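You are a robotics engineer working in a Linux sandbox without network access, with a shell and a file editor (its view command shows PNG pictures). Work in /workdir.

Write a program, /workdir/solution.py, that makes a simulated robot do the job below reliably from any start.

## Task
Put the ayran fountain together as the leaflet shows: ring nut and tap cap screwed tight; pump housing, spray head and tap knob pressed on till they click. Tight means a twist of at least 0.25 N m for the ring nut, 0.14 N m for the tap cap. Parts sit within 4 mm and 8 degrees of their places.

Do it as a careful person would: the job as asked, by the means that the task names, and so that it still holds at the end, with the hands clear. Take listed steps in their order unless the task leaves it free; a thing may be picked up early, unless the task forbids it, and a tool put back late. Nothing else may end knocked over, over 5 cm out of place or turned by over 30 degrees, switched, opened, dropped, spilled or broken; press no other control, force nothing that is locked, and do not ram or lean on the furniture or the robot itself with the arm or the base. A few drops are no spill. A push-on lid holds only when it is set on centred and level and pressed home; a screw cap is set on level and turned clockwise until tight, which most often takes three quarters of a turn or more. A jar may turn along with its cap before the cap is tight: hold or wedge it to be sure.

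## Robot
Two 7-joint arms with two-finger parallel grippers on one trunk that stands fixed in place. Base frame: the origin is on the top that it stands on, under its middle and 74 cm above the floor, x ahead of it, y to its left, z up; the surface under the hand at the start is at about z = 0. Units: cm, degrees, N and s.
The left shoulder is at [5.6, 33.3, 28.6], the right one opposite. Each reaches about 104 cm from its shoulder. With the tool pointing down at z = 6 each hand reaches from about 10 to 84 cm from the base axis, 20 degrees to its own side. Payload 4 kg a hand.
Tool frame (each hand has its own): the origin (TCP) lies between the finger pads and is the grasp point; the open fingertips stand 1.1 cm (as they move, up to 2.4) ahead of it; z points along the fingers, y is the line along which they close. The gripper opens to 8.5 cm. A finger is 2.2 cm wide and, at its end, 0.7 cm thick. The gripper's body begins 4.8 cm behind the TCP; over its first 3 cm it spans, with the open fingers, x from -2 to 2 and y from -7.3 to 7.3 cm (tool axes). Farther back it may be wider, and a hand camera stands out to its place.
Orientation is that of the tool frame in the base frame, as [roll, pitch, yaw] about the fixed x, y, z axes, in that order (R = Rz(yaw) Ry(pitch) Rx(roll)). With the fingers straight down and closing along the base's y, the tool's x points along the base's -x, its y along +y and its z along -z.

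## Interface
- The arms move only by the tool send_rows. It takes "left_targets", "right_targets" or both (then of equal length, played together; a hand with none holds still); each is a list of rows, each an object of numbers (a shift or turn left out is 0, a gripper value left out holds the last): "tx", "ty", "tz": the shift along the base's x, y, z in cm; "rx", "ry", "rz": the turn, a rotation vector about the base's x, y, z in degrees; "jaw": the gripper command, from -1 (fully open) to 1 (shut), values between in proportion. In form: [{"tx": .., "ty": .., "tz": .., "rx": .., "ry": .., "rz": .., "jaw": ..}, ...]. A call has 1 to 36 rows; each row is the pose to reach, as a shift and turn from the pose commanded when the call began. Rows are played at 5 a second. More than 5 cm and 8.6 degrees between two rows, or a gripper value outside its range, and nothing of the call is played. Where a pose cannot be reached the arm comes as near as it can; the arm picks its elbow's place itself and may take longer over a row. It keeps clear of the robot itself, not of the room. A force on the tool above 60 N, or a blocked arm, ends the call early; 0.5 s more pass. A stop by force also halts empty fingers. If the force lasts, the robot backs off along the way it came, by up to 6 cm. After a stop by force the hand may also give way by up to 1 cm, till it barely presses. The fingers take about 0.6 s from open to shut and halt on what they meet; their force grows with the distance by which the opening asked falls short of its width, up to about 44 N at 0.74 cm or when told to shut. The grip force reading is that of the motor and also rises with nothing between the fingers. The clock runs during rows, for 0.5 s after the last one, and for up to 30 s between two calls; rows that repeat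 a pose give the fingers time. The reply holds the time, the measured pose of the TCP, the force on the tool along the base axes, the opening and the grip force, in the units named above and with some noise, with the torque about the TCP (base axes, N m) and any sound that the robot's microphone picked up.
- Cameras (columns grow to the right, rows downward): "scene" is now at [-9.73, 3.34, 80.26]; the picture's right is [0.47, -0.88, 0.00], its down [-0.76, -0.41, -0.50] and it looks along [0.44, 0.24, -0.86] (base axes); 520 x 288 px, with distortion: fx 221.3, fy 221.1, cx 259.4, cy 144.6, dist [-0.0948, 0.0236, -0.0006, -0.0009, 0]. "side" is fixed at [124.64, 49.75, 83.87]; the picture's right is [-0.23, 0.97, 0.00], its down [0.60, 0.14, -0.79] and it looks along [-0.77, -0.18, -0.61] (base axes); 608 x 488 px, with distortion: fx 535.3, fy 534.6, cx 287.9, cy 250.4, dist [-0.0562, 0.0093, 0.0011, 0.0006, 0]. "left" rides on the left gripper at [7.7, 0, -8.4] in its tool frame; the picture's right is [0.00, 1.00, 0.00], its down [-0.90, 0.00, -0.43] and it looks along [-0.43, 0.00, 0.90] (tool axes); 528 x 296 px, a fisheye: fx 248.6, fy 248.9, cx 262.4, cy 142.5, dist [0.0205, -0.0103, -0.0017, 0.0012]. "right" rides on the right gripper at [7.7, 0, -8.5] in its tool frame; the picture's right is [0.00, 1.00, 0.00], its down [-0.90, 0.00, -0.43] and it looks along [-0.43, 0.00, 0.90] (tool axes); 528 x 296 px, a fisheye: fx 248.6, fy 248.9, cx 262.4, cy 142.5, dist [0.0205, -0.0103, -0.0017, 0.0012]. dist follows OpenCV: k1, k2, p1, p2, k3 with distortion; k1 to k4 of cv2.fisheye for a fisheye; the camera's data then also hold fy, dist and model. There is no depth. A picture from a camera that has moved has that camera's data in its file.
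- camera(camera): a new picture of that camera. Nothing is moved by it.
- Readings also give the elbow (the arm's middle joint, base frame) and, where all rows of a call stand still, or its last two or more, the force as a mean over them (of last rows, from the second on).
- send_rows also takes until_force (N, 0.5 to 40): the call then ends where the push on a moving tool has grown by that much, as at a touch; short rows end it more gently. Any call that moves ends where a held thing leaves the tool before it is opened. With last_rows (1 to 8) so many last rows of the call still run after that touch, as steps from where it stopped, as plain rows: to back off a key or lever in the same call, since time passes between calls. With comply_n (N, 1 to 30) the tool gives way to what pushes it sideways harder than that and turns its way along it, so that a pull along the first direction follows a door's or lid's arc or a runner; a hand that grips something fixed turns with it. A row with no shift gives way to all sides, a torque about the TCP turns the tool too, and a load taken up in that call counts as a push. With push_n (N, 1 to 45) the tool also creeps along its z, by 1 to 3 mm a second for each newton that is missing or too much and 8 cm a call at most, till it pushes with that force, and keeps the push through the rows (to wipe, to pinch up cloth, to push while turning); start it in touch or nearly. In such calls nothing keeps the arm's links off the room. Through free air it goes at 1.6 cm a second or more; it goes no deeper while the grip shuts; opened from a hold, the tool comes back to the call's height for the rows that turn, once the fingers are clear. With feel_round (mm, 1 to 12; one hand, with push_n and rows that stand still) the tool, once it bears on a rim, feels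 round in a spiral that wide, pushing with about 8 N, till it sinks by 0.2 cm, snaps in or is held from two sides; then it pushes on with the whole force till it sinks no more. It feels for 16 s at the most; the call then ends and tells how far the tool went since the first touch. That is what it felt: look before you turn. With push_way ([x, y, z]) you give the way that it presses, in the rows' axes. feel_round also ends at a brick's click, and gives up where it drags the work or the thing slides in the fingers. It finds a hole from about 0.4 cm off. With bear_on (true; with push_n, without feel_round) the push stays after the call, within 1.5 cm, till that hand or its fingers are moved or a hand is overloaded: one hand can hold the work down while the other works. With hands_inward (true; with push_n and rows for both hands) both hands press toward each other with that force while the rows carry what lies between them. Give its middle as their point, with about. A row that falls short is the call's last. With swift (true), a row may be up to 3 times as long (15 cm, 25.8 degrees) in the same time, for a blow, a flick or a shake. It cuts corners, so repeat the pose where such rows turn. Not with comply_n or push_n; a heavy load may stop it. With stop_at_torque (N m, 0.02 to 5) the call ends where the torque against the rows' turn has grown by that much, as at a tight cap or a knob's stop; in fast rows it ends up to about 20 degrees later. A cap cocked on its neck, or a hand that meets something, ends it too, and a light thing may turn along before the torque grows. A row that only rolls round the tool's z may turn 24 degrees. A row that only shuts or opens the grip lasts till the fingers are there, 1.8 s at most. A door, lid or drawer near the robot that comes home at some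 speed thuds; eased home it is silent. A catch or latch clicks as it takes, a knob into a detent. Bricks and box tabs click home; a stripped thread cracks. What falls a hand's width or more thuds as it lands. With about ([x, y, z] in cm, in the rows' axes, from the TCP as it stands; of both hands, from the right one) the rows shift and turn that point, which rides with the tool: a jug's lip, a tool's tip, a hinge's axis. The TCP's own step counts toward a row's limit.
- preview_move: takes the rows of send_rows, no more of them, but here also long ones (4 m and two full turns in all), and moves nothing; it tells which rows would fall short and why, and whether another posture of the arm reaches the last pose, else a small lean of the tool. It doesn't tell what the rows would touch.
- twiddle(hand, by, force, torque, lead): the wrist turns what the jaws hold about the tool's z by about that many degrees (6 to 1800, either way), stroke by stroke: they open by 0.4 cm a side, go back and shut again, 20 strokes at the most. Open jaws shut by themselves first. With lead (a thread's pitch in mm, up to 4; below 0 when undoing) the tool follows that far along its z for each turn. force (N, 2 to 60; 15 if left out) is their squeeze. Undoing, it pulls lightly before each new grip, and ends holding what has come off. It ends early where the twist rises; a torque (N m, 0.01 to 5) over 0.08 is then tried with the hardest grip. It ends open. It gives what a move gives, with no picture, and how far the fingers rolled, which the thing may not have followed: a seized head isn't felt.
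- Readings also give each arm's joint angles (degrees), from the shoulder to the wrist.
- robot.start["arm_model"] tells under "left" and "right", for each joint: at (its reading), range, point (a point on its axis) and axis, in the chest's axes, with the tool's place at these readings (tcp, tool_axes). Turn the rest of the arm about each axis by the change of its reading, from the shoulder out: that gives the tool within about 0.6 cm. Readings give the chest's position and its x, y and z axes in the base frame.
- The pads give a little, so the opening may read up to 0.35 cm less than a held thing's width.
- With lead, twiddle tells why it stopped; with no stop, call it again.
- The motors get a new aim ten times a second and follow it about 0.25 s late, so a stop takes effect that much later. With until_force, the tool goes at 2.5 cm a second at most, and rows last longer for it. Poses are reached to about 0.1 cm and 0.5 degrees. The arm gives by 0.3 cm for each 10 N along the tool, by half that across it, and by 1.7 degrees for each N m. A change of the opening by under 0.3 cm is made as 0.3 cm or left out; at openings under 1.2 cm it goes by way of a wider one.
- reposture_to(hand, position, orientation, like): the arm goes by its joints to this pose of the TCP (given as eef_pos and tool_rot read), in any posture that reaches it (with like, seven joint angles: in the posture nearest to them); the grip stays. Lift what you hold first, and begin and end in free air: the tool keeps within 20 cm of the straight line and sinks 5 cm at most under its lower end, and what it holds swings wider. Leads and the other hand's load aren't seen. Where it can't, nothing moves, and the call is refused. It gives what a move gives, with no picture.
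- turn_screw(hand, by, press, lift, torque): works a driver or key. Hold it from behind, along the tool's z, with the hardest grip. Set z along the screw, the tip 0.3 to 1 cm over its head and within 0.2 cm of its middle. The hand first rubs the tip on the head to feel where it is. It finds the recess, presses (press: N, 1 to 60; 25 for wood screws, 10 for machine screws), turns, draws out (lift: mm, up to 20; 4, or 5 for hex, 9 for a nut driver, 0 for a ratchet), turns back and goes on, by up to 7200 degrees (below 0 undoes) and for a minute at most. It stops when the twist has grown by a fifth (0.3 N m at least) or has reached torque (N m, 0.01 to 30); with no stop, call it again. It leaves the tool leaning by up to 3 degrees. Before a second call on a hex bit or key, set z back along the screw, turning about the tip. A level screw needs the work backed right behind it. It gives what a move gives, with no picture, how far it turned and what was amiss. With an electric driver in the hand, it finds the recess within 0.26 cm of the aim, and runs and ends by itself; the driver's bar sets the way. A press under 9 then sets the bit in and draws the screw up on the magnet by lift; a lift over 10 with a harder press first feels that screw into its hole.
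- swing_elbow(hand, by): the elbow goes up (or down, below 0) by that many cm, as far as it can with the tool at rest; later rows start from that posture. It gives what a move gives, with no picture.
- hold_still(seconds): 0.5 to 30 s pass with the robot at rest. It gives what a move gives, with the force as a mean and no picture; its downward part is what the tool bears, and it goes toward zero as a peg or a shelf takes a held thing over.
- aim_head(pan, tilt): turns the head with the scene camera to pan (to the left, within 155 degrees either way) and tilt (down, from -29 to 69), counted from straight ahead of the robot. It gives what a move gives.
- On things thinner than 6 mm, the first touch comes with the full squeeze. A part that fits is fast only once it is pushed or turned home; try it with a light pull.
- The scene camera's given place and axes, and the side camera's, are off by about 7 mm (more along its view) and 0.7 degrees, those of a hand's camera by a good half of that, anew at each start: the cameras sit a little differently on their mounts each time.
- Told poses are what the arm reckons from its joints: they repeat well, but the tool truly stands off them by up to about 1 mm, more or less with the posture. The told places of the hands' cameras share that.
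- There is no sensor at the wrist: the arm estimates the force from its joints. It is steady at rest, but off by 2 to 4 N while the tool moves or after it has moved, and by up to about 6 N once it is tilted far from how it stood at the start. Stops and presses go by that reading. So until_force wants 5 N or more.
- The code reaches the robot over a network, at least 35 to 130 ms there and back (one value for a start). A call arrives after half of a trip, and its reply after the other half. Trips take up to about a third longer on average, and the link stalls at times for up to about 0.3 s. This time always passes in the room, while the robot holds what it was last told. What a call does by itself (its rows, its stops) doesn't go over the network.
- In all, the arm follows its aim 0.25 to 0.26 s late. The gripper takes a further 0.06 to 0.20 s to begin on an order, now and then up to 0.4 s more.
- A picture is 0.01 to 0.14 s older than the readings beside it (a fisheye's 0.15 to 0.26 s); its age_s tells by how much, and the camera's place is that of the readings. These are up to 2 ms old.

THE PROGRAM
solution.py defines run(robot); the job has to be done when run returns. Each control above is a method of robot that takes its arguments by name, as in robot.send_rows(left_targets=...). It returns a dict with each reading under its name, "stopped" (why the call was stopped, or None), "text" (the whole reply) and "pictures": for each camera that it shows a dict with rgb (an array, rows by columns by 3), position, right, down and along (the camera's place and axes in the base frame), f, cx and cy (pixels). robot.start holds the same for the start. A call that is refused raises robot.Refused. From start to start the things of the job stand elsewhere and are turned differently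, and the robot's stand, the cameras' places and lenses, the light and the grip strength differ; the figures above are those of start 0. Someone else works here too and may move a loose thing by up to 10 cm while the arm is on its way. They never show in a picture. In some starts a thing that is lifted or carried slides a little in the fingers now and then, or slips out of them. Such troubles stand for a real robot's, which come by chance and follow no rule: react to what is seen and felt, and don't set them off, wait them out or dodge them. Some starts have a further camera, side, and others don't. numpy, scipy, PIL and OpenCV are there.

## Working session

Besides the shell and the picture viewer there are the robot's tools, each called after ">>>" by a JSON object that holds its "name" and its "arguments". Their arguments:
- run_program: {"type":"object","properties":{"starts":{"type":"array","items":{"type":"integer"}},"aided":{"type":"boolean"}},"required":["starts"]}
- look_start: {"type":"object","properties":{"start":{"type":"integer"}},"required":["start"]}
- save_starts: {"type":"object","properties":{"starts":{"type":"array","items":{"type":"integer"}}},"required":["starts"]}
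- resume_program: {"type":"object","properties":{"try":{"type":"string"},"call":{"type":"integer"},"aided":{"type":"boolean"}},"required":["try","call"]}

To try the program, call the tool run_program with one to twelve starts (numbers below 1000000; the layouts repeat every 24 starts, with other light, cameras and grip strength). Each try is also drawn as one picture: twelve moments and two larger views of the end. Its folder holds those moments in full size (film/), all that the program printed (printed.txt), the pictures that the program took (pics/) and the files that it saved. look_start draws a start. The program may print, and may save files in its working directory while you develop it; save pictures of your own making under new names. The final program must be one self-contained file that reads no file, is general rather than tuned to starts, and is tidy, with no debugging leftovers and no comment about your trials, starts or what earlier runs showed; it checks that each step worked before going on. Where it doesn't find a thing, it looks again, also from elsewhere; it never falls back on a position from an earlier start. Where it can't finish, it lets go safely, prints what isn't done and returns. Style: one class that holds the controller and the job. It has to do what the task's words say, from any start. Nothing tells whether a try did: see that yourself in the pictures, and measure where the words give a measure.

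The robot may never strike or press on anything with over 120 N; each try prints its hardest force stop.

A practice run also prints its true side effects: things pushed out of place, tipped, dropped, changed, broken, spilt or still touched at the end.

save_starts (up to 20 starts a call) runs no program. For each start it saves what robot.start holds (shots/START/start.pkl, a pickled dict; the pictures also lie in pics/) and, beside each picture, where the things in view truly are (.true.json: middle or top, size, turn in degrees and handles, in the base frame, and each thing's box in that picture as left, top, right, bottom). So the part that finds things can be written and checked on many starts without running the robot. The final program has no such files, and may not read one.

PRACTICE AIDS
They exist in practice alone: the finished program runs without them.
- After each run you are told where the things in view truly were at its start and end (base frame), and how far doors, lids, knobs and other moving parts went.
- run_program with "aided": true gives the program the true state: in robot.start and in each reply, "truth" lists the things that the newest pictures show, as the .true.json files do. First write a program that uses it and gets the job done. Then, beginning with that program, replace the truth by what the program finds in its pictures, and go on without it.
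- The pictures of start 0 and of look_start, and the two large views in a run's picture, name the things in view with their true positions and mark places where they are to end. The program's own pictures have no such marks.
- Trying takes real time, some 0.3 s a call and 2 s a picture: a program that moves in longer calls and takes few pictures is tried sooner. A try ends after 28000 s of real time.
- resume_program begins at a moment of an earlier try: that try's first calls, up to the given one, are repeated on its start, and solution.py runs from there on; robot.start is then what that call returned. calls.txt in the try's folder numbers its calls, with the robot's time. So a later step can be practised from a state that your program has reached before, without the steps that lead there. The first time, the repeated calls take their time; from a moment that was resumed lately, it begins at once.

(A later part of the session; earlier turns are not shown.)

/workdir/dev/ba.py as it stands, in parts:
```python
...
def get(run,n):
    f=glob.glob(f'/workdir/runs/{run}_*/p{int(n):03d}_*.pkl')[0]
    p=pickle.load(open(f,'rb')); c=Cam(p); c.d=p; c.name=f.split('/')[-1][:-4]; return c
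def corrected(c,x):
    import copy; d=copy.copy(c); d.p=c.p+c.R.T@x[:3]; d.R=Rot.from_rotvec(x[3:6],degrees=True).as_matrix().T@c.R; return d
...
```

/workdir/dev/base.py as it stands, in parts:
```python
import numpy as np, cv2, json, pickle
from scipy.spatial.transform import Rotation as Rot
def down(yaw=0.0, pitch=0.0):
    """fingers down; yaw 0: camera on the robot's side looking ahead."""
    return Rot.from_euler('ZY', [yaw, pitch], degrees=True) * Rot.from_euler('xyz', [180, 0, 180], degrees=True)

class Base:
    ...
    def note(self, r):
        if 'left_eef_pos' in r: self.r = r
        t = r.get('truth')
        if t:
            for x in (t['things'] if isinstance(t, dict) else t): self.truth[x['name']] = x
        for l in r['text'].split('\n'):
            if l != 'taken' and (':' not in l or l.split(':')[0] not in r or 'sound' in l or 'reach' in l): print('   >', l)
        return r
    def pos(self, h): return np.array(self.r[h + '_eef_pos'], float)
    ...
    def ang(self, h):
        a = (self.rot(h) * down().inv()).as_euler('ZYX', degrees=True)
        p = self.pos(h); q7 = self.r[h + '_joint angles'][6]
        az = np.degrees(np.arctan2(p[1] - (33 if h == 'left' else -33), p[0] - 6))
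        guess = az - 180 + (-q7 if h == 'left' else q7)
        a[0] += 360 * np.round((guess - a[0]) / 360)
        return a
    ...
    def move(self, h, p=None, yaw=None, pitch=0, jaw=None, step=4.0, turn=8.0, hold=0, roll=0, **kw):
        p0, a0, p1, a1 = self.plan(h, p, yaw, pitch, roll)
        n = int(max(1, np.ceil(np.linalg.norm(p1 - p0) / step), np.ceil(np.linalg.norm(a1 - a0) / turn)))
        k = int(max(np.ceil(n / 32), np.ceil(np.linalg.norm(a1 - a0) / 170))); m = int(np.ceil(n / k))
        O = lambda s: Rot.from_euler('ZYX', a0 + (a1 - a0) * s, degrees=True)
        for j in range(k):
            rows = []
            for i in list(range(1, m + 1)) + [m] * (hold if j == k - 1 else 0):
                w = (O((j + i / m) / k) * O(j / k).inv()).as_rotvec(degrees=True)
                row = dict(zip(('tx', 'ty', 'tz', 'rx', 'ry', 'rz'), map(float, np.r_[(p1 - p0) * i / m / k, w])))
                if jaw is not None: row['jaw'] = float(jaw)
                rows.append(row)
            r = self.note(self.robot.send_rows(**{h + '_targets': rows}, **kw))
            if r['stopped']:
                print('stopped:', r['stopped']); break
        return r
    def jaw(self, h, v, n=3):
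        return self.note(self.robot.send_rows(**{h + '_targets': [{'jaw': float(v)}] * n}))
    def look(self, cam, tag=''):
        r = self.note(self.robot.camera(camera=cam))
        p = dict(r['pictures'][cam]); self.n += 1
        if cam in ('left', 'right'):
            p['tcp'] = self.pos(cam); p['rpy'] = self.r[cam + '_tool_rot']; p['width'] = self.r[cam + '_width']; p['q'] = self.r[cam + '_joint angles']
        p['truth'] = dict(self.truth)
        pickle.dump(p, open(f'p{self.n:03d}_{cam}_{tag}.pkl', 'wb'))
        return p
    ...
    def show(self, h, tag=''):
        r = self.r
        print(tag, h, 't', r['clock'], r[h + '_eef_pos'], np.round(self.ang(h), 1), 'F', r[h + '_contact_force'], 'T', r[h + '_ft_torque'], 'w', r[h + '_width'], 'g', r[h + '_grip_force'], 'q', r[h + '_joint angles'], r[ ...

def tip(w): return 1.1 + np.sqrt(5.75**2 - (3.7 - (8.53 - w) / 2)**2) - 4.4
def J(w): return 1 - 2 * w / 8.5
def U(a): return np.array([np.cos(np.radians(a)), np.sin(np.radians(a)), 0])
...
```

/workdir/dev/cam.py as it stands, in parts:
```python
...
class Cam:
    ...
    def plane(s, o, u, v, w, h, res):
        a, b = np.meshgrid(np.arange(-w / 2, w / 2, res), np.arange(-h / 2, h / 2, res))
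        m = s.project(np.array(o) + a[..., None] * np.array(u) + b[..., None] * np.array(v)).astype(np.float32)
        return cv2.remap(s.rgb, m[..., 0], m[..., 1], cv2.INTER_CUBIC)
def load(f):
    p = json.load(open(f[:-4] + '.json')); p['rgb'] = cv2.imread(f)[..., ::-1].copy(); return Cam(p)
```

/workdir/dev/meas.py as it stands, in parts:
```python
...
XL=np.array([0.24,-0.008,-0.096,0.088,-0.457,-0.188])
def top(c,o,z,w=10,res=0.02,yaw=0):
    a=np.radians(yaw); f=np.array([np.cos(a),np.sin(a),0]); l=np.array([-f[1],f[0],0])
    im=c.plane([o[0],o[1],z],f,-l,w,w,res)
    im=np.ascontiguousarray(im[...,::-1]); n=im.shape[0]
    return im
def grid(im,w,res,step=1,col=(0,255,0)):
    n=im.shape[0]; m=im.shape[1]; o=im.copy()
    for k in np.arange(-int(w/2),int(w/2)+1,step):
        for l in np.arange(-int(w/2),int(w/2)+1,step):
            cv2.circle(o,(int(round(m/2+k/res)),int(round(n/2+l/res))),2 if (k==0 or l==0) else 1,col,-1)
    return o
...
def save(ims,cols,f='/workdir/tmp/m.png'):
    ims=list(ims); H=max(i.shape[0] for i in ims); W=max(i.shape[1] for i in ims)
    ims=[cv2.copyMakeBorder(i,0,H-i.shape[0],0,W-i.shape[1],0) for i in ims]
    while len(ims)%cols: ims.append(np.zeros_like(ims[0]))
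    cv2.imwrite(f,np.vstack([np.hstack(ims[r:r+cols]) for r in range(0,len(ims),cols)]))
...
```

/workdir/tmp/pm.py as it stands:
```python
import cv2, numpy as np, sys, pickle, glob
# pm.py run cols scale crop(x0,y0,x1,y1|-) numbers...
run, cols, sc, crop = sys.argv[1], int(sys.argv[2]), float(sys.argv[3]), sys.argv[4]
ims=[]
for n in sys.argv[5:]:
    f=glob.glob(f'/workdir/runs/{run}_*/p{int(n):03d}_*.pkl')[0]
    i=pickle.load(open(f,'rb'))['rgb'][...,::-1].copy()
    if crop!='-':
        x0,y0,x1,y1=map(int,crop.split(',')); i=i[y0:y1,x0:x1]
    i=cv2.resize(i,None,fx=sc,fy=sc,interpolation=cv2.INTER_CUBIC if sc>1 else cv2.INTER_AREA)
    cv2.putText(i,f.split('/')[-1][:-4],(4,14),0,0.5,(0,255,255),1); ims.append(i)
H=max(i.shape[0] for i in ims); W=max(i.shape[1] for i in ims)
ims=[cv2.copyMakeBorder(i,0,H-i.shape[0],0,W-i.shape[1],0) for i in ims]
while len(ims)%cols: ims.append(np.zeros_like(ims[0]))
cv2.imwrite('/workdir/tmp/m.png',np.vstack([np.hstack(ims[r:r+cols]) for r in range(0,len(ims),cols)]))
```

```bash
cd /workdir; cut -c1-170 runs/005*/printed.txt; ls runs/005*/ | grep pkl | tr '\n' ' '
```

```text
jaw7 left t 15.0 [44.99, 51.95, 24.95] [-172.9   -0.2   -0. ] F [1.3, -0.6, -0.8] T [-0.04, 0.16, -0.11] w 7.03 g 0.0 q [-21.8, 20.0, 5.8, 92.8, -2.0, 67.4, 20.9] 
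jaw5 left t 16.4 [44.99, 51.95, 24.94] [-172.9   -0.2   -0. ] F [1.5, -0.9, -0.9] T [-0.02, 0.18, -0.11] w 5.04 g 0.0 q [-21.8, 20.0, 5.8, 92.8, -2.0, 67.4, 20.9] 
jaw3 left t 18.0 [44.98, 51.94, 25.04] [-172.9   -0.2   -0. ] F [-0.1, -1.1, -2.2] T [0.03, -0.02, -0.09] w 3.05 g 0.2 q [-21.8, 20.0, 5.8, 92.7, -2.0, 67.6, 20.9] 
jaw1.6 left t 19.4 [44.98, 51.95, 25.03] [-172.9   -0.2   -0. ] F [-0.2, -1.1, -2.0] T [0.04, -0.04, -0.11] w 1.63 g 0.0 q [-21.8, 20.0, 5.8, 92.7, -2.0, 67.6, 20.9] 
   truth drip tray [47.3, 48.6, 1.1] 97.0 0 [0.0, 2.2]
   truth drip tray [47.3, 48.6, 1.1] 97.0 0 [0.0, 2.2]
down left t 24.2 [48.58, 44.41, 4.07] [-173.   -18.1    0.3] F [1.6, -1.3, -0.9] T [0.14, 0.07, 0.05] w 1.63 g 0.0 q [-11.3, 49.0, 4.4, 87.1, -1.4, 61.9, 8.5] 
grip left t 25.6 [48.56, 44.4, 4.08] [-1.73e+02 -1.76e+01  1.00e-01] F [0.2, -0.3, -1.3] T [0.0, -0.07, 0.1] w 0.29 g 42.3 q [-11.2, 48.7, 4.5, 87.7, -1.3, 61.1, 8.4] 
   truth drip tray [47.3, 48.6, 1.1] 97.0 0 [0.0, 2.2]
up left t 27.3 [48.6, 44.38, 10.2] [-172.9  -18.2   -0.2] F [2.0, 0.5, -2.2] T [-0.18, 0.25, -0.15] w 0.29 g 42.2 q [-10.8, 43.5, 4.8, 84.9, -0.8, 69.7, 8.1] 
   truth drip tray [37.6, 29.2, 7.0] 97.0 1 [5.9, 8.2]
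near left t 31.8 [38.92, 25.0, 6.55] [-172.9  -18.2   -0.2] F [0.8, -1.1, -0.3] T [0.06, -0.02, -0.05] w 0.29 g 42.6 q [9.1, 37.3, 0.1, 108.7, -6.1, 51.7, -11.6] 
stopped: stopped in row 9 (left hand): the force on the tool changed by as much as was asked; the commanded pose now lies on the row's line, as far along as the tool got
set [38.84 24.99  5.08] left t 34.2 [38.88, 25.01, 6.12] [-172.9  -18.2   -0.2] F [0.8, -0.8, 0.7] T [0.18, 0.15, -0.17] w 0.29 g 43.3 q [9.1, 37.9, 0.0, 108.9, -6.2, 51.
   truth drip tray [37.6, 29.2, 3.2] 97.0 1 [2.0, 4.3]
open left t 35.8 [38.88, 25.0, 6.12] [-172.9  -18.2   -0.3] F [0.9, -1.2, 0.2] T [0.21, 0.08, -0.17] w 1.39 g 0.1 q [9.1, 37.9, 0.0, 108.9, -6.2, 51.0, -11.5] 
   truth drip tray [37.7, 29.2, 2.7] 97.0 9 [1.2, 4.3]
   truth drip grid [47.4, 59.3, 1.0] 85.0 0 [0.0, 2.0]
   truth drip grid [47.4, 59.3, 1.0] 85.0 0 [0.0, 2.0]
down left t 47.3 [48.38, 63.12, 3.66] [-185.2  -18.3   -0. ] F [1.6, -0.8, -1.0] T [0.07, 0.15, -0.06] w 1.85 g 0.0 q [-25.9, 55.8, 7.1, 71.8, 5.1, 67.6, 33.3] 
grip left t 48.9 [48.39, 63.13, 3.65] [-185.1  -17.8   -0.2] F [1.4, 0.0, -0.8] T [-0.08, 0.05, -0.03] w 0.41 g 44.0 q [-25.9, 55.5, 7.1, 72.6, 5.1, 66.7, 33.2] 
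   truth drip grid [47.4, 59.4, 1.0] 85.0 0 [0.0, 2.0]
up left t 50.6 [48.48, 63.12, 9.7] [-185.3  -18.     0.4] F [0.3, 0.5, -1.9] T [0.04, -0.12, -0.13] w 0.41 g 43.7 q [-26.2, 50.9, 6.9, 69.7, 5.1, 74.5, 34.5] 
   truth drip grid [37.6, 29.2, 8.4] 97.0 0 [7.4, 9.4]
near left t 56.1 [37.73, 33.14, 7.87] [-1.73e+02 -1.83e+01 -1.00e-01] F [0.6, 0.3, 7.6] T [-0.1, 0.23, 0.04] w 0.41 g 44.0 q [0.6, 34.4, 3.6, 111.6, -4.1, 52.5, -1.3] 
stopped: stopped in row 5 (left hand): the force on the tool changed by as much as was asked; the commanded pose now lies on the row's line, as far along as the tool got
set [37.75 33.14  6.05] left t 57.6 [37.71, 33.13, 7.69] [-172.9  -18.1   -0.3] F [0.8, -1.1, 0.4] T [0.15, -0.15, -0.13] w 0.41 g 44.1 q [0.7, 34.5, 3.6, 111.8, -4.1, 51
   truth drip grid [37.5, 29.3, 5.1] 97.0 4 [3.9, 6.2]
open left t 59.4 [37.72, 33.15, 7.7] [-172.9  -18.2   -0.2] F [1.1, -1.1, 1.0] T [0.12, -0.11, -0.13] w 1.39 g 0.1 q [0.7, 34.5, 3.6, 111.8, -4.1, 52.0, -1.4] 
   truth drip grid [37.6, 29.2, 4.0] 98.0 11 [2.6, 5.4]
down left t 68.9 [38.78, 46.07, 2.16] [-1.302e+02 -2.000e-01  1.000e-01] F [0.7, -0.5, -1.5] T [0.16, 0.08, -0.06] w 7.01 g 0.1 q [-15.4, 35.9, 9.1, 124.5, -15.7, 20.7, -
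grip6.0 left t 70.6 [38.78, 46.07, 2.17] [-1.302e+02 -2.000e-01  1.000e-01] F [0.7, -0.5, -1.6] T [0.16, 0.09, -0.06] w 6.0 g 0.0 q [-15.4, 35.9, 9.1, 124.5, -15.6, 20.7,
grip5.6 left t 72.1 [38.78, 46.07, 2.16] [-1.302e+02 -2.000e-01  1.000e-01] F [0.7, -0.4, -1.6] T [0.15, 0.07, -0.06] w 5.64 g 1.5 q [-15.4, 35.9, 9.1, 124.5, -15.7, 20.7
up left t 75.1 [38.74, 46.0, 24.15] [-130.1    0.     0.2] F [0.6, -1.8, -0.3] T [0.28, 0.0, -0.14] w 5.59 g 0.1 q [-6.8, 10.1, 17.9, 108.5, -3.7, 61.7, -23.7] 
   truth basin gasket [38.7, 46.0, 0.4] 81.0 0 [0.0, 0.8]
   truth basin gasket [38.7, 46.0, 0.4] 81.0 0 [0.0, 0.8]
set [23.14 27.48 15.66] left t 84.9 [23.2, 27.45, 15.43] [-1.298e+02  0.000e+00  1.000e-01] F [1.1, -1.3, 4.4] T [0.01, 0.23, 0.06] w 5.59 g 0.7 q [10.4, -2.6, -6.6, 142.
   truth basin gasket [38.7, 46.0, 0.4] 81.0 0 [0.0, 0.8]
   truth basin gasket [38.7, 46.0, 0.4] 81.0 0 [0.0, 0.8]
p001_left_drip tray.pkl p002_left_above.pkl p003_left_grip.pkl p004_left_hover.pkl p005_left_set.pkl p006_right_.pkl p007_left_done.pkl p008_left_drip grid.pkl p009_left_above.pkl p010_left_grip.pkl p011_left_hover.pkl p012_left_set.pkl p013_right_.pkl p014_left_done.pkl p015_left_gasket.pkl p016_left_grip.pkl p017_left_grip.pkl p018_left_up.pkl p019_left_hover.pkl p020_left_set.pkl p021_left_done.pkl 
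```

```bash
cd /workdir; python3 tmp/pm.py 005 3 1 - 3 5 6 7 12 13 14 16 17; cp tmp/m.png tmp/m2.png;  python3 tmp/pm.py 005 2 3 140,20,400,240 6 13
```

```text
(no output)
```

View /workdir/tmp/m2.png

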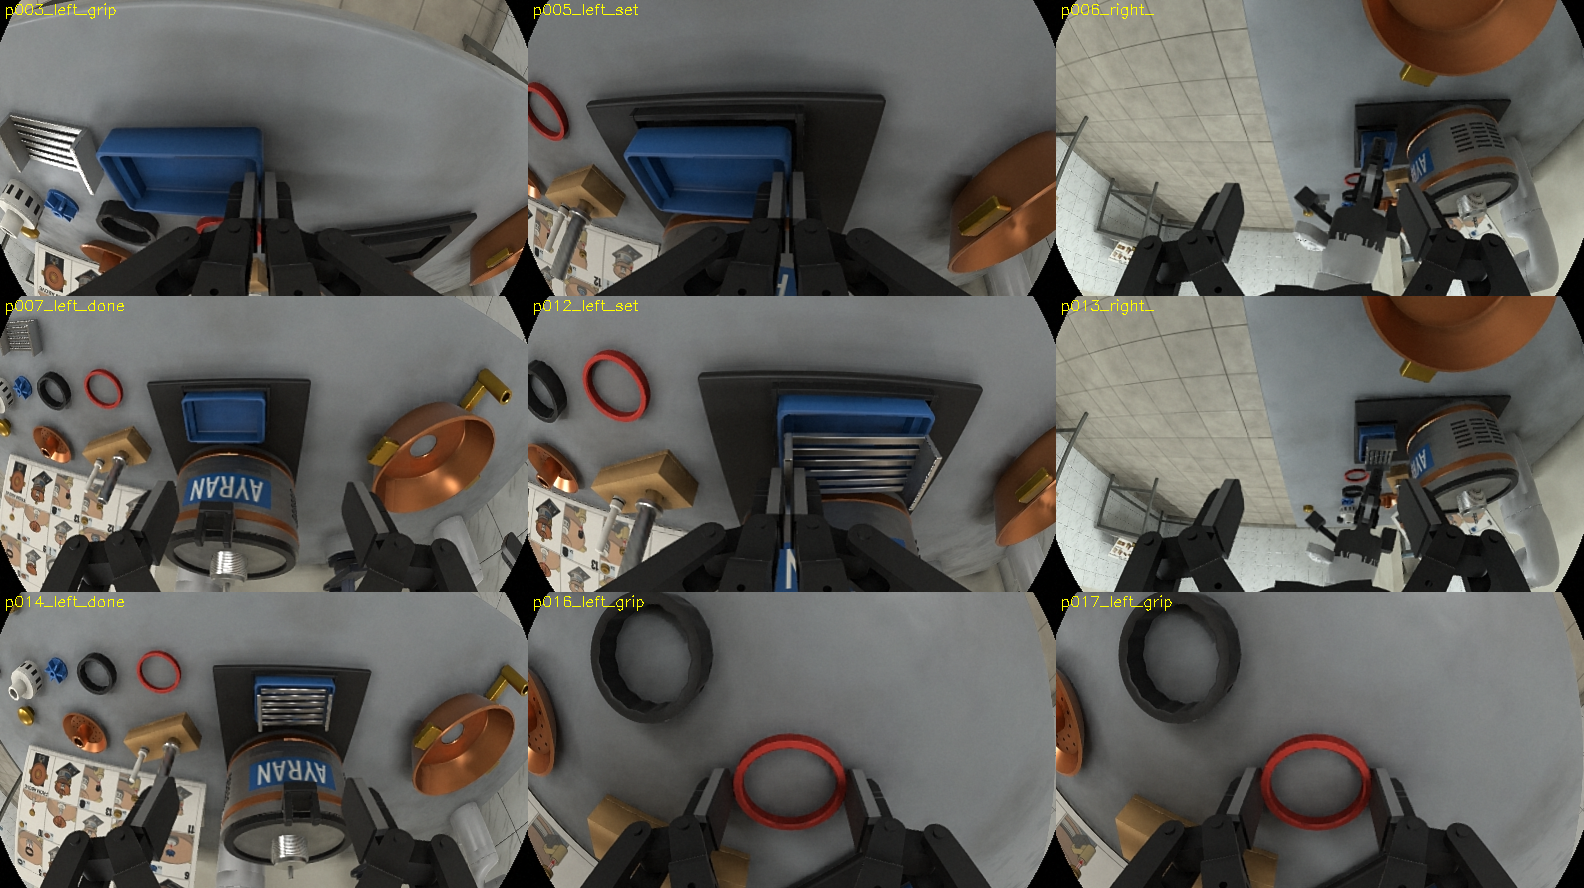

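```bash
cd /workdir; cat > tmp/d.py <<'E'
import sys; sys.path.insert(0,'dev')
from meas import *
G=lambda r,*n:[corrected(get(r,i),XL) for i in n]
a=np.radians(7); f=np.array([np.cos(a),np.sin(a)]); ax=np.array([23.085,27.413])
def g(im): return (255*(im/255.)**(1/1.8)).astype(np.uint8)
ims=[grid(g(top(c,ax+15*f,2.0,13,0.025,7)),13,0.025) for c in G('004',37,17,35)]
xr=np.load('tmp/xr.npy')
for n in (6,13):
    c=corrected(get('005',n),xr); ims.append(grid(np.ascontiguousarray(g(c.plane([*(ax+15*f),12],[*f,0],[0,0,-1],26,26,0.05))[...,::-1]),26,0.05,2))
ims+=[grid(g(top(c,ax+15*f,3.4,13,0.025,7)),13,0.025) for c in G('005',14)]
save(ims,3)
E
python3 tmp/d.py
```

```text
(no output)
```

View /workdir/tmp/m.png

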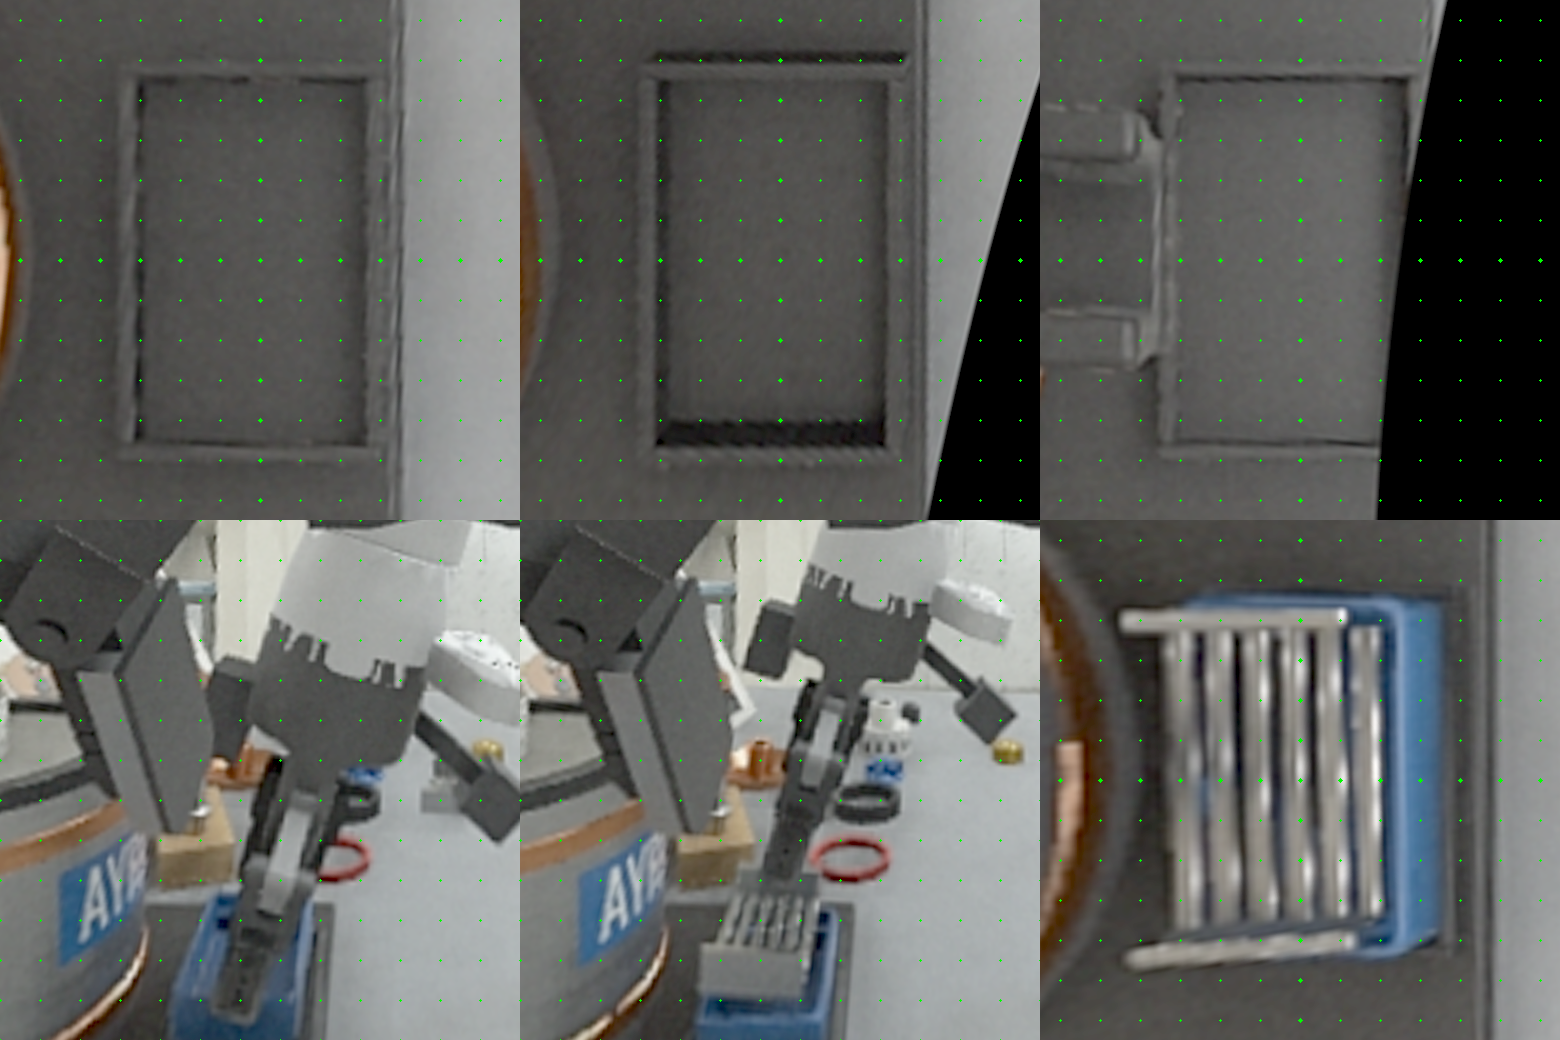

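```bash
cd /workdir; cat >> dev/base.py <<'E'
def fine(b, h, p, yaw, pitch=0, n=3):
    for i in range(n):
        e = np.array(p) - b.pos(h); a = b.ang(h) - [yaw, pitch, 0]
        print('      fine', e.round(2), a.round(1))
        if np.abs(e).max() < 0.025 and np.abs(a).max() < 0.15: return
        b.move(h, p, yaw, pitch, hold=1)
    print('      fine', (np.array(p) - b.pos(h)).round(2), (b.ang(h) - [yaw, pitch, 0]).round(1))
E
sed -i "s/print('stopped:', r\['stopped'\]); break/break/; s/'q', r\[h + '_joint angles'\], r\['stopped'\] or ''/'q7', r[h + '_joint angles'][6], (r['stopped'] or '')[:90]/; s/^import numpy as np, cv2, json, pickle/import numpy as np, cv2, json, pickle\nnp.set_printoptions(suppress=True)/" dev/base.py
cat > dev/x1.py <<'E'
def run(robot):
    b = Base(robot); h = 'left'
    AX = np.array([23.085, 27.413, 0]); FA = 7.0
    def tr(n): t = b.truth[n]; print('   truth', n, t['centre'], t['yaw'], t['tilt'], t['foot_top_z']); return t
    b.move(h, [45, 52, 25], -173)
    for n, off, top, depth, seat in (('drip tray', 4.35, 2.2, 0.4, 1.2), ('drip grid', 3.88, 2.0, 0.65, 2.6)):
        t = tr(n); c = np.array(t['centre']); c[2] = 0; a = t['yaw'] - 90
        R = down(a - 180, -18)
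        g = c + U(a + 90) * off * (1 if n == 'drip grid' else -1) + Z * (top - depth) - R.apply([0, 0, 2.42])
        b.move(h, g + Z * 8, a - 180, -18, jaw=J(1.8), hold=1); b.look(h, 'above')
        t = tr(n); c = np.array(t['centre']); c[2] = 0; a = t['yaw'] - 90
        g = c + U(a + 90) * off * (1 if n == 'drip grid' else -1) + Z * (top - depth) - R.apply([0, 0, 2.42])
        b.move(h, g + Z * 2, a - 180, -18, hold=1); b.move(h, g, a - 180, -18, step=0.4, until_force=6); fine(b, h, g, a - 180, -18)
        b.jaw(h, 1); b.show(h, 'grip')
        rel = Rot.from_euler('z', FA - a, degrees=True).apply(b.pos(h) - c)
        b.move(h, g + Z * 6, a - 180, -18, step=1.5)
        p = AX + U(FA) * 14.8 + Z * seat + rel
        b.move(h, p + Z * 5, FA - 180, -18, hold=1, step=2)
        b.move(h, p + Z * 1.5, FA - 180, -18, step=1); fine(b, h, p + Z * 1.5, FA - 180, -18); b.look(h, 'hover'); tr(n)
        b.move(h, p - Z * 0.6, FA - 180, -18, step=0.1, until_force=6); b.show(h, f'set {p.round(2)}')
        b.jaw(h, J(1.4)); b.show(h, 'open')
        b.move(h, b.pos(h) + R.apply([0, 0, -5]), FA - 180, -18, step=1); b.move(h, b.pos(h) + U(FA) * 5 + Z * 8, FA - 180, -18, jaw=-1); b.look(h, 'done'); tr(n)
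        b.move(h, [48, 55, 18], -173)
    # gasket
    c = np.array([38.73, 46.0, 0]); yaw = -130
    b.move(h, c + Z * 16, yaw, jaw=J(7)); g = c + Z * (0.15 + tip(5.2))
    b.move(h, g + Z * 2, yaw, hold=1); b.move(h, g, yaw, step=0.4, until_force=6); fine(b, h, g, yaw)
    for w in (5.8, 5.4, 5.1, 4.8):
        b.jaw(h, J(w), 4); b.show(h, f'grip{w}')
        b.move(h, g + Z * 1.0, yaw, step=0.3, hold=2); b.show(h, 'up'); b.look(h, f'up{w}'); tr('basin gasket')
        b.move(h, g, yaw, step=0.3, hold=2)
    b.jaw(h, J(7), 4)
E
cat dev/base.py dev/x1.py > solution.py
```

```text
(no output)
```

>>> {"name": "run_program", "arguments": {"starts": [7], "aided": true}}

```text
start 7: the program ran to its end; ended at 93 s after 63 calls; force stops 0; side effects: none; picture: runs/006_start7/film.png
truly, at the start (base frame, cm): ayran fountain middle [27.6, 27.9, 9.4], turned 97.0 degrees; drip tray middle [47.3, 48.6, 1.1], turned 97.0 degrees; drip grid middle [47.4, 59.3, 1.0], turned 85.0 degrees; basin gasket middle [38.8, 45.9, 0.4], turned 81.0 degrees; copper basin middle [36.9, -1.9, 3.0], turned 77.0 degrees; impeller middle [39.0, 63.2, 0.9], turned 75.0 degrees; riser tube middle [29.2, 44.2, 5.8], turned 115.0 degrees; froth dish middle [27.2, 61.7, 1.7], turned 81.0 degrees; tap piston middle [26.9, 49.3, 4.6], turned 115.0 degrees; ring nut middle [38.5, 55.3, 0.8], turned 78.0 degrees; pump housing middle [38.0, 70.0, 2.6], turned 87.0 degrees; spray head middle [30.2, 75.5, 1.4], turned 65.0 degrees; tap cap middle [50.8, 69.2, 0.8], turned 115.0 degrees; tap knob middle [39.7, 81.1, 1.2], turned 100.0 degrees; leaflet middle [8.8, 62.4, 13.3], turned 84.0 degrees; drying block middle [28.0, 46.8, 1.4], turned 115.0 degrees
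truly, at the end (base frame, cm): ayran fountain middle [27.6, 27.9, 9.4], turned 97.0 degrees; drip tray middle [37.8, 29.1, 2.3], turned 97.0 degrees; drip grid middle [37.9, 29.2, 3.6], turned 97.0 degrees; basin gasket middle [38.7, 46.0, 0.4], turned 81.0 degrees; copper basin middle [36.9, -1.9, 3.0], turned 77.0 degrees; impeller middle [39.0, 63.2, 0.9], turned 75.0 degrees; riser tube middle [29.2, 44.2, 5.8], turned 115.0 degrees; froth dish middle [27.2, 61.7, 1.7], turned 81.0 degrees; tap piston middle [26.9, 49.3, 4.6], turned 115.0 degrees; ring nut middle [38.5, 55.3, 0.8], turned 78.0 degrees; pump housing middle [38.0, 70.0, 2.6], turned 87.0 degrees; spray head middle [30.2, 75.5, 1.4], turned 65.0 degrees; tap cap middle [50.8, 69.2, 0.8], turned 115.0 degrees; tap knob middle [39.7, 81.1, 1.2], turned 100.0 degrees; drying block middle [28.0, 46.8, 1.4], turned 115.0 degrees; leaflet middle [8.8, 62.4, 13.3], turned 84.0 degrees
] 85.0 0 [0.0, 2.0]
      fine [ 0.   -0.01  0.  ] [-0.1 -0.1  0.2]
      fine [-0.02 -0.03 -0.05] [-0.1  0.   0.1]
      fine [-0.05  0.02  0.  ] [ 0.1  0.1 -0.3]
      fine [0.02 0.02 0.02] [ 0.1  0.1 -0.3]
grip left t 39.6 [48.45, 63.07, 3.6] [-184.9  -17.9   -0.3] F [2.9, -0.6, -0.8] T [0.05, 0.41, -0.11] w 0.41 g 44.0 q7 32.9 
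      fine [-0.01  0.02 -0.03] [0.3 0.  0.3]
      fine [-0.01 -0.02  0.04] [ 0.  -0.2 -0.3]
      fine [ 0.02 -0.02 -0.04] [-0.1  0.5  0. ]
      fine [-0.   -0.04 -0.02] [ 0.3 -0.2  0.2]
   truth drip grid [37.9, 29.3, 5.1] 97.0 0 [4.1, 6.1]
set [38.02 33.12  6.2 ] left t 54.1 [38.11, 33.14, 6.22] [-173.2  -18.2    0.2] F [0.6, -0.5, 0.6] T [0.13, -0.29, 0.04] w 0.41 g 44.2 q7 -0.7 stopped in row 18 (left hand): the force on the tool changed by as much as was asked; the 
open left t 55.7 [38.11, 33.14, 6.22] [-173.2  -18.2    0.2] F [0.7, -0.5, 0.3] T [0.14, -0.3, 0.04] w 1.39 g 0.1 q7 -0.7 
   truth drip grid [37.9, 29.2, 3.6] 97.0 0 [2.6, 4.6]
      fine [0.04 0.04 0.02] [0.1 0.  0.2]
      fine [-0.09 -0.03  0.02] [-0.4 -0.4  0. ]
      fine [ 0.02  0.04 -0.09] [0.1 0.1 0.2]
      fine [0.01 0.03 0.08] [ 0.1  0.3 -0.3]
grip5.8 left t 72.0 [38.72, 45.97, 2.14] [-129.9    0.3   -0.3] F [0.6, -0.3, -3.6] T [0.04, 0.07, -0.14] w 5.81 g 0.1 q7 -13.1 
up left t 73.9 [38.71, 46.08, 3.3] [-129.9   -0.3   -0. ] F [2.2, 0.5, -2.3] T [-0.05, 0.16, -0.26] w 5.81 g 0.2 q7 -12.9 
   truth basin gasket [38.7, 46.0, 0.4] 81.0 0 [0.0, 0.8]
grip5.4 left t 77.2 [38.72, 46.01, 2.22] [-129.9    0.     0.2] F [0.8, -0.9, 0.1] T [0.14, -0.05, -0.11] w 5.45 g 1.5 q7 -12.4 
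up left t 79.0 [38.71, 45.99, 3.18] [-130.3    0.2   -0.1] F [1.3, 1.4, -1.0] T [-0.19, 0.02, -0.07] w 5.4 g 0.1 q7 -13.0 
   truth basin gasket [38.7, 46.0, 0.4] 81.0 0 [0.0, 0.8]
grip5.1 left t 82.5 [38.83, 45.97, 2.82] [-129.8    0.1   -0.1] F [-0.3, -1.9, 13.5] T [0.04, 0.17, -0.11] w 5.16 g 4.1 q7 -13.2 
up left t 84.3 [38.74, 46.0, 2.86] [-130.1   -0.2   -0.1] F [0.8, -0.6, 0.2] T [-0.01, 0.06, -0.05] w 5.09 g 0.0 q7 -12.9 stopped in row 4 (left hand): the held thing left the tool; the commanded pose is now the 
   truth basin gasket [38.7, 46.0, 0.4] 81.0 0 [0.0, 0.8]
grip4.8 left t 87.6 [38.84, 45.99, 2.88] [-130.1    0.3   -0.1] F [-1.2, -1.4, 15.7] T [-0.09, 0.22, 0.03] w 4.87 g 6.6 q7 -13.0 
up left t 89.0 [38.76, 46.06, 2.89] [-130.1   -0.2    0.1] F [1.3, -0.7, 7.7] T [0.01, 0.12, 0.13] w 4.8 g 1.9 q7 -12.5 
   truth basin gasket [38.7, 46.0, 0.4] 81.0 0 [0.0, 0.8]
```

```bash
cd /workdir; head -50 runs/006*/printed.txt | cut -c1-200; tail -3 runs/006*/calls.txt; python3 tmp/pm.py 006 3 2 130,40,400,270 3 6 7 8 9 10
```

```text
   truth drip tray [47.3, 48.6, 1.1] 97.0 0 [0.0, 2.2]
   truth drip tray [47.3, 48.6, 1.1] 97.0 0 [0.0, 2.2]
      fine [-0.05  0.05  0.  ] [ 0.  0. -0.]
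      fine [-0.05 -0.02 -0.05] [0.  0.1 0. ]
      fine [ 0.02 -0.02  0.01] [ 0.  0. -0.]
grip left t 13.6 [48.55, 44.39, 4.07] [-173.  -18.   -0.] F [1.4, 0.2, 0.3] T [-0.09, -0.02, -0.06] w 0.29 g 42.6 q7 8.2 
      fine [0.   0.02 0.01] [0.1 0.  0.1]
   truth drip tray [37.8, 29.2, 3.8] 97.0 0 [2.6, 4.9]
set [39.02 25.01  5.27] left t 22.8 [38.99, 24.96, 5.75] [-172.9  -18.    -0. ] F [2.1, 0.1, -0.5] T [-0.18, 0.19, 0.1] w 0.31 g 42.5 q7 -11.4 stopped in row 13 (left hand): the force on the tool chan
open left t 24.2 [38.97, 25.03, 5.76] [-172.9  -18.    -0. ] F [2.2, -0.4, 0.1] T [0.0, 0.17, 0.02] w 1.39 g 0.0 q7 -11.3 
   truth drip tray [37.8, 29.1, 2.3] 97.0 0 [1.2, 3.4]
   truth drip grid [47.4, 59.3, 1.0] 85.0 0 [0.0, 2.0]
   truth drip grid [47.4, 59.3, 1.0] 85.0 0 [0.0, 2.0]
      fine [ 0.   -0.01  0.  ] [-0.1 -0.1  0.2]
      fine [-0.02 -0.03 -0.05] [-0.1  0.   0.1]
      fine [-0.05  0.02  0.  ] [ 0.1  0.1 -0.3]
      fine [0.02 0.02 0.02] [ 0.1  0.1 -0.3]
grip left t 39.6 [48.45, 63.07, 3.6] [-184.9  -17.9   -0.3] F [2.9, -0.6, -0.8] T [0.05, 0.41, -0.11] w 0.41 g 44.0 q7 32.9 
      fine [-0.01  0.02 -0.03] [0.3 0.  0.3]
      fine [-0.01 -0.02  0.04] [ 0.  -0.2 -0.3]
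      fine [ 0.02 -0.02 -0.04] [-0.1  0.5  0. ]
      fine [-0.   -0.04 -0.02] [ 0.3 -0.2  0.2]
   truth drip grid [37.9, 29.3, 5.1] 97.0 0 [4.1, 6.1]
set [38.02 33.12  6.2 ] left t 54.1 [38.11, 33.14, 6.22] [-173.2  -18.2    0.2] F [0.6, -0.5, 0.6] T [0.13, -0.29, 0.04] w 0.41 g 44.2 q7 -0.7 stopped in row 18 (left hand): the force on the tool chan
open left t 55.7 [38.11, 33.14, 6.22] [-173.2  -18.2    0.2] F [0.7, -0.5, 0.3] T [0.14, -0.3, 0.04] w 1.39 g 0.1 q7 -0.7 
   truth drip grid [37.9, 29.2, 3.6] 97.0 0 [2.6, 4.6]
      fine [0.04 0.04 0.02] [0.1 0.  0.2]
      fine [-0.09 -0.03  0.02] [-0.4 -0.4  0. ]
      fine [ 0.02  0.04 -0.09] [0.1 0.1 0.2]
      fine [0.01 0.03 0.08] [ 0.1  0.3 -0.3]
grip5.8 left t 72.0 [38.72, 45.97, 2.14] [-129.9    0.3   -0.3] F [0.6, -0.3, -3.6] T [0.04, 0.07, -0.14] w 5.81 g 0.1 q7 -13.1 
up left t 73.9 [38.71, 46.08, 3.3] [-129.9   -0.3   -0. ] F [2.2, 0.5, -2.3] T [-0.05, 0.16, -0.26] w 5.81 g 0.2 q7 -12.9 
   truth basin gasket [38.7, 46.0, 0.4] 81.0 0 [0.0, 0.8]
grip5.4 left t 77.2 [38.72, 46.01, 2.22] [-129.9    0.     0.2] F [0.8, -0.9, 0.1] T [0.14, -0.05, -0.11] w 5.45 g 1.5 q7 -12.4 
up left t 79.0 [38.71, 45.99, 3.18] [-130.3    0.2   -0.1] F [1.3, 1.4, -1.0] T [-0.19, 0.02, -0.07] w 5.4 g 0.1 q7 -13.0 
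   truth basin gasket [38.7, 46.0, 0.4] 81.0 0 [0.0, 0.8]
grip5.1 left t 82.5 [38.83, 45.97, 2.82] [-129.8    0.1   -0.1] F [-0.3, -1.9, 13.5] T [0.04, 0.17, -0.11] w 5.16 g 4.1 q7 -13.2 
up left t 84.3 [38.74, 46.0, 2.86] [-130.1   -0.2   -0.1] F [0.8, -0.6, 0.2] T [-0.01, 0.06, -0.05] w 5.09 g 0.0 q7 -12.9 stopped in row 4 (left hand): the held thing left the tool; the commanded pose
   truth basin gasket [38.7, 46.0, 0.4] 81.0 0 [0.0, 0.8]
grip4.8 left t 87.6 [38.84, 45.99, 2.88] [-130.1    0.3   -0.1] F [-1.2, -1.4, 15.7] T [-0.09, 0.22, 0.03] w 4.87 g 6.6 q7 -13.0 
up left t 89.0 [38.76, 46.06, 2.89] [-130.1   -0.2    0.1] F [1.3, -0.7, 7.7] T [0.01, 0.12, 0.13] w 4.8 g 1.9 q7 -12.5 
   truth basin gasket [38.7, 46.0, 0.4] 81.0 0 [0.0, 0.8]
61 89.1 s camera
62 90.7 s send_rows
63 93.2 s send_rows
```

View /workdir/tmp/m.png

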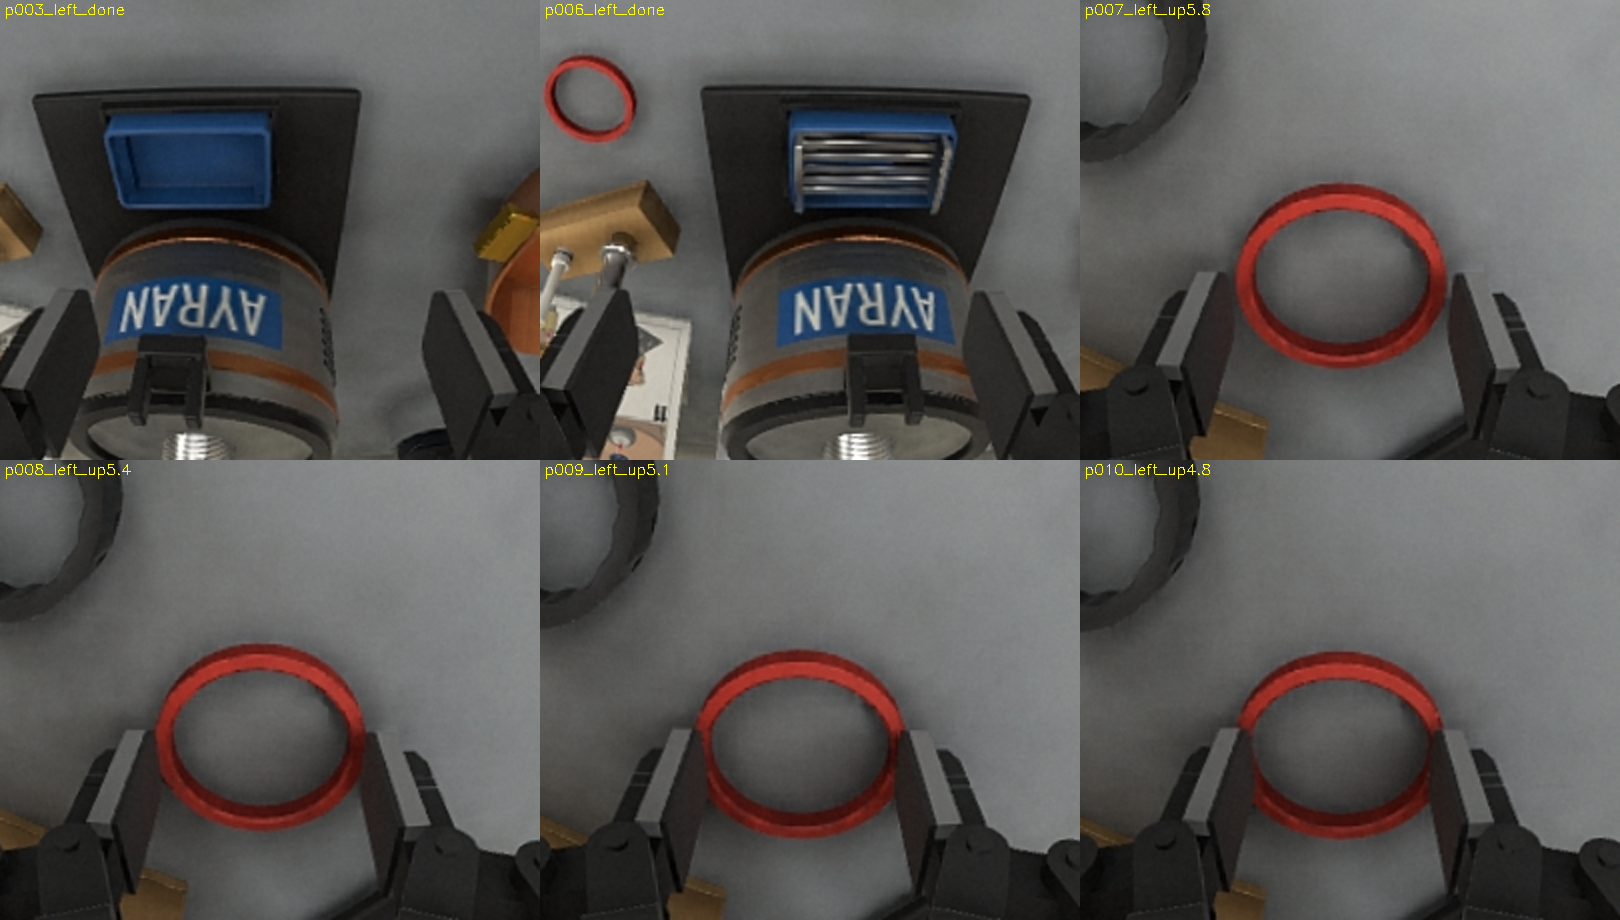

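```bash
cd /workdir; cat > dev/x1.py <<'E'
def run(robot):
    b = Base(robot); h = 'left'
    AX = np.array([23.085, 27.413, 0]); FA = 7.0
    def tr(n): t = b.truth[n]; print('   truth', n, t['centre'], t['yaw'], t['tilt'], t['foot_top_z']); return t
    c = np.array([38.73, 46.0, 0]); yaw = -130
    g = c + Z * (0.15 + tip(5.0))
    b.move(h, g + Z * 3, yaw, hold=1)
    S = lambda rows, t='': (b.note(robot.send_rows(left_targets=rows)), print(t, b.pos(h), b.ang(h).round(2), b.r['left_contact_force']))
    for i in range(3): S([{}], 'zero')
    for i in range(2): S([{'tx': 1}] * 2, '+x'); S([{'tx': -1}] * 2, '-x')
    for i in range(4): S([{'tx': 0.05}] * 2, '+.05x')
    for i in range(4): S([{'tx': -0.05}] * 2, '-.05x')
    for i in range(2): S([{'tz': 1}] * 2, '+z'); S([{'tz': -1}] * 2, '-z')
    for i in range(2): S([{'ty': 1}] * 5, '+y'); S([{'ty': -1}] * 5, '-y')
    b.note(robot.hold_still(seconds=2)); print(b.pos(h), b.ang(h).round(2))
    for w in (5.1, 4.7, 4.2):
        b.jaw(h, J(7), 2); b.move(h, g, yaw, step=0.5, hold=1)
        b.jaw(h, J(w), 4); b.show(h, f'grip{w}')
        b.move(h, g + Z * 2.0, yaw, step=0.4, hold=2); b.show(h, 'up'); b.look(h, f'up{w}'); t = tr('basin gasket')
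        if t['centre'][2] > 1.5: break
    rel = b.pos(h) - c - Z * 2
    b.move(h, g + Z * 22, yaw, step=2); b.show(h, 'up')
    p = AX + Z * 13.5 + rel
    b.move(h, p + Z * 7, yaw, hold=1); b.move(h, p + Z * 4, yaw, hold=1); fine(b, h, p + Z * 4, yaw, n=1); b.look(h, 'hover'); tr('basin gasket')
    b.move(h, p - Z * 0.3, yaw, step=0.15, until_force=6); b.show(h, f'set {p.round(2)}'); b.look(h, 'set'); tr('basin gasket')
    b.jaw(h, J(7)); b.move(h, p + Z * 12, yaw); b.look(h, 'done'); tr('basin gasket')
E
cat dev/base.py dev/x1.py > solution.py
```

```text
(no output)
```

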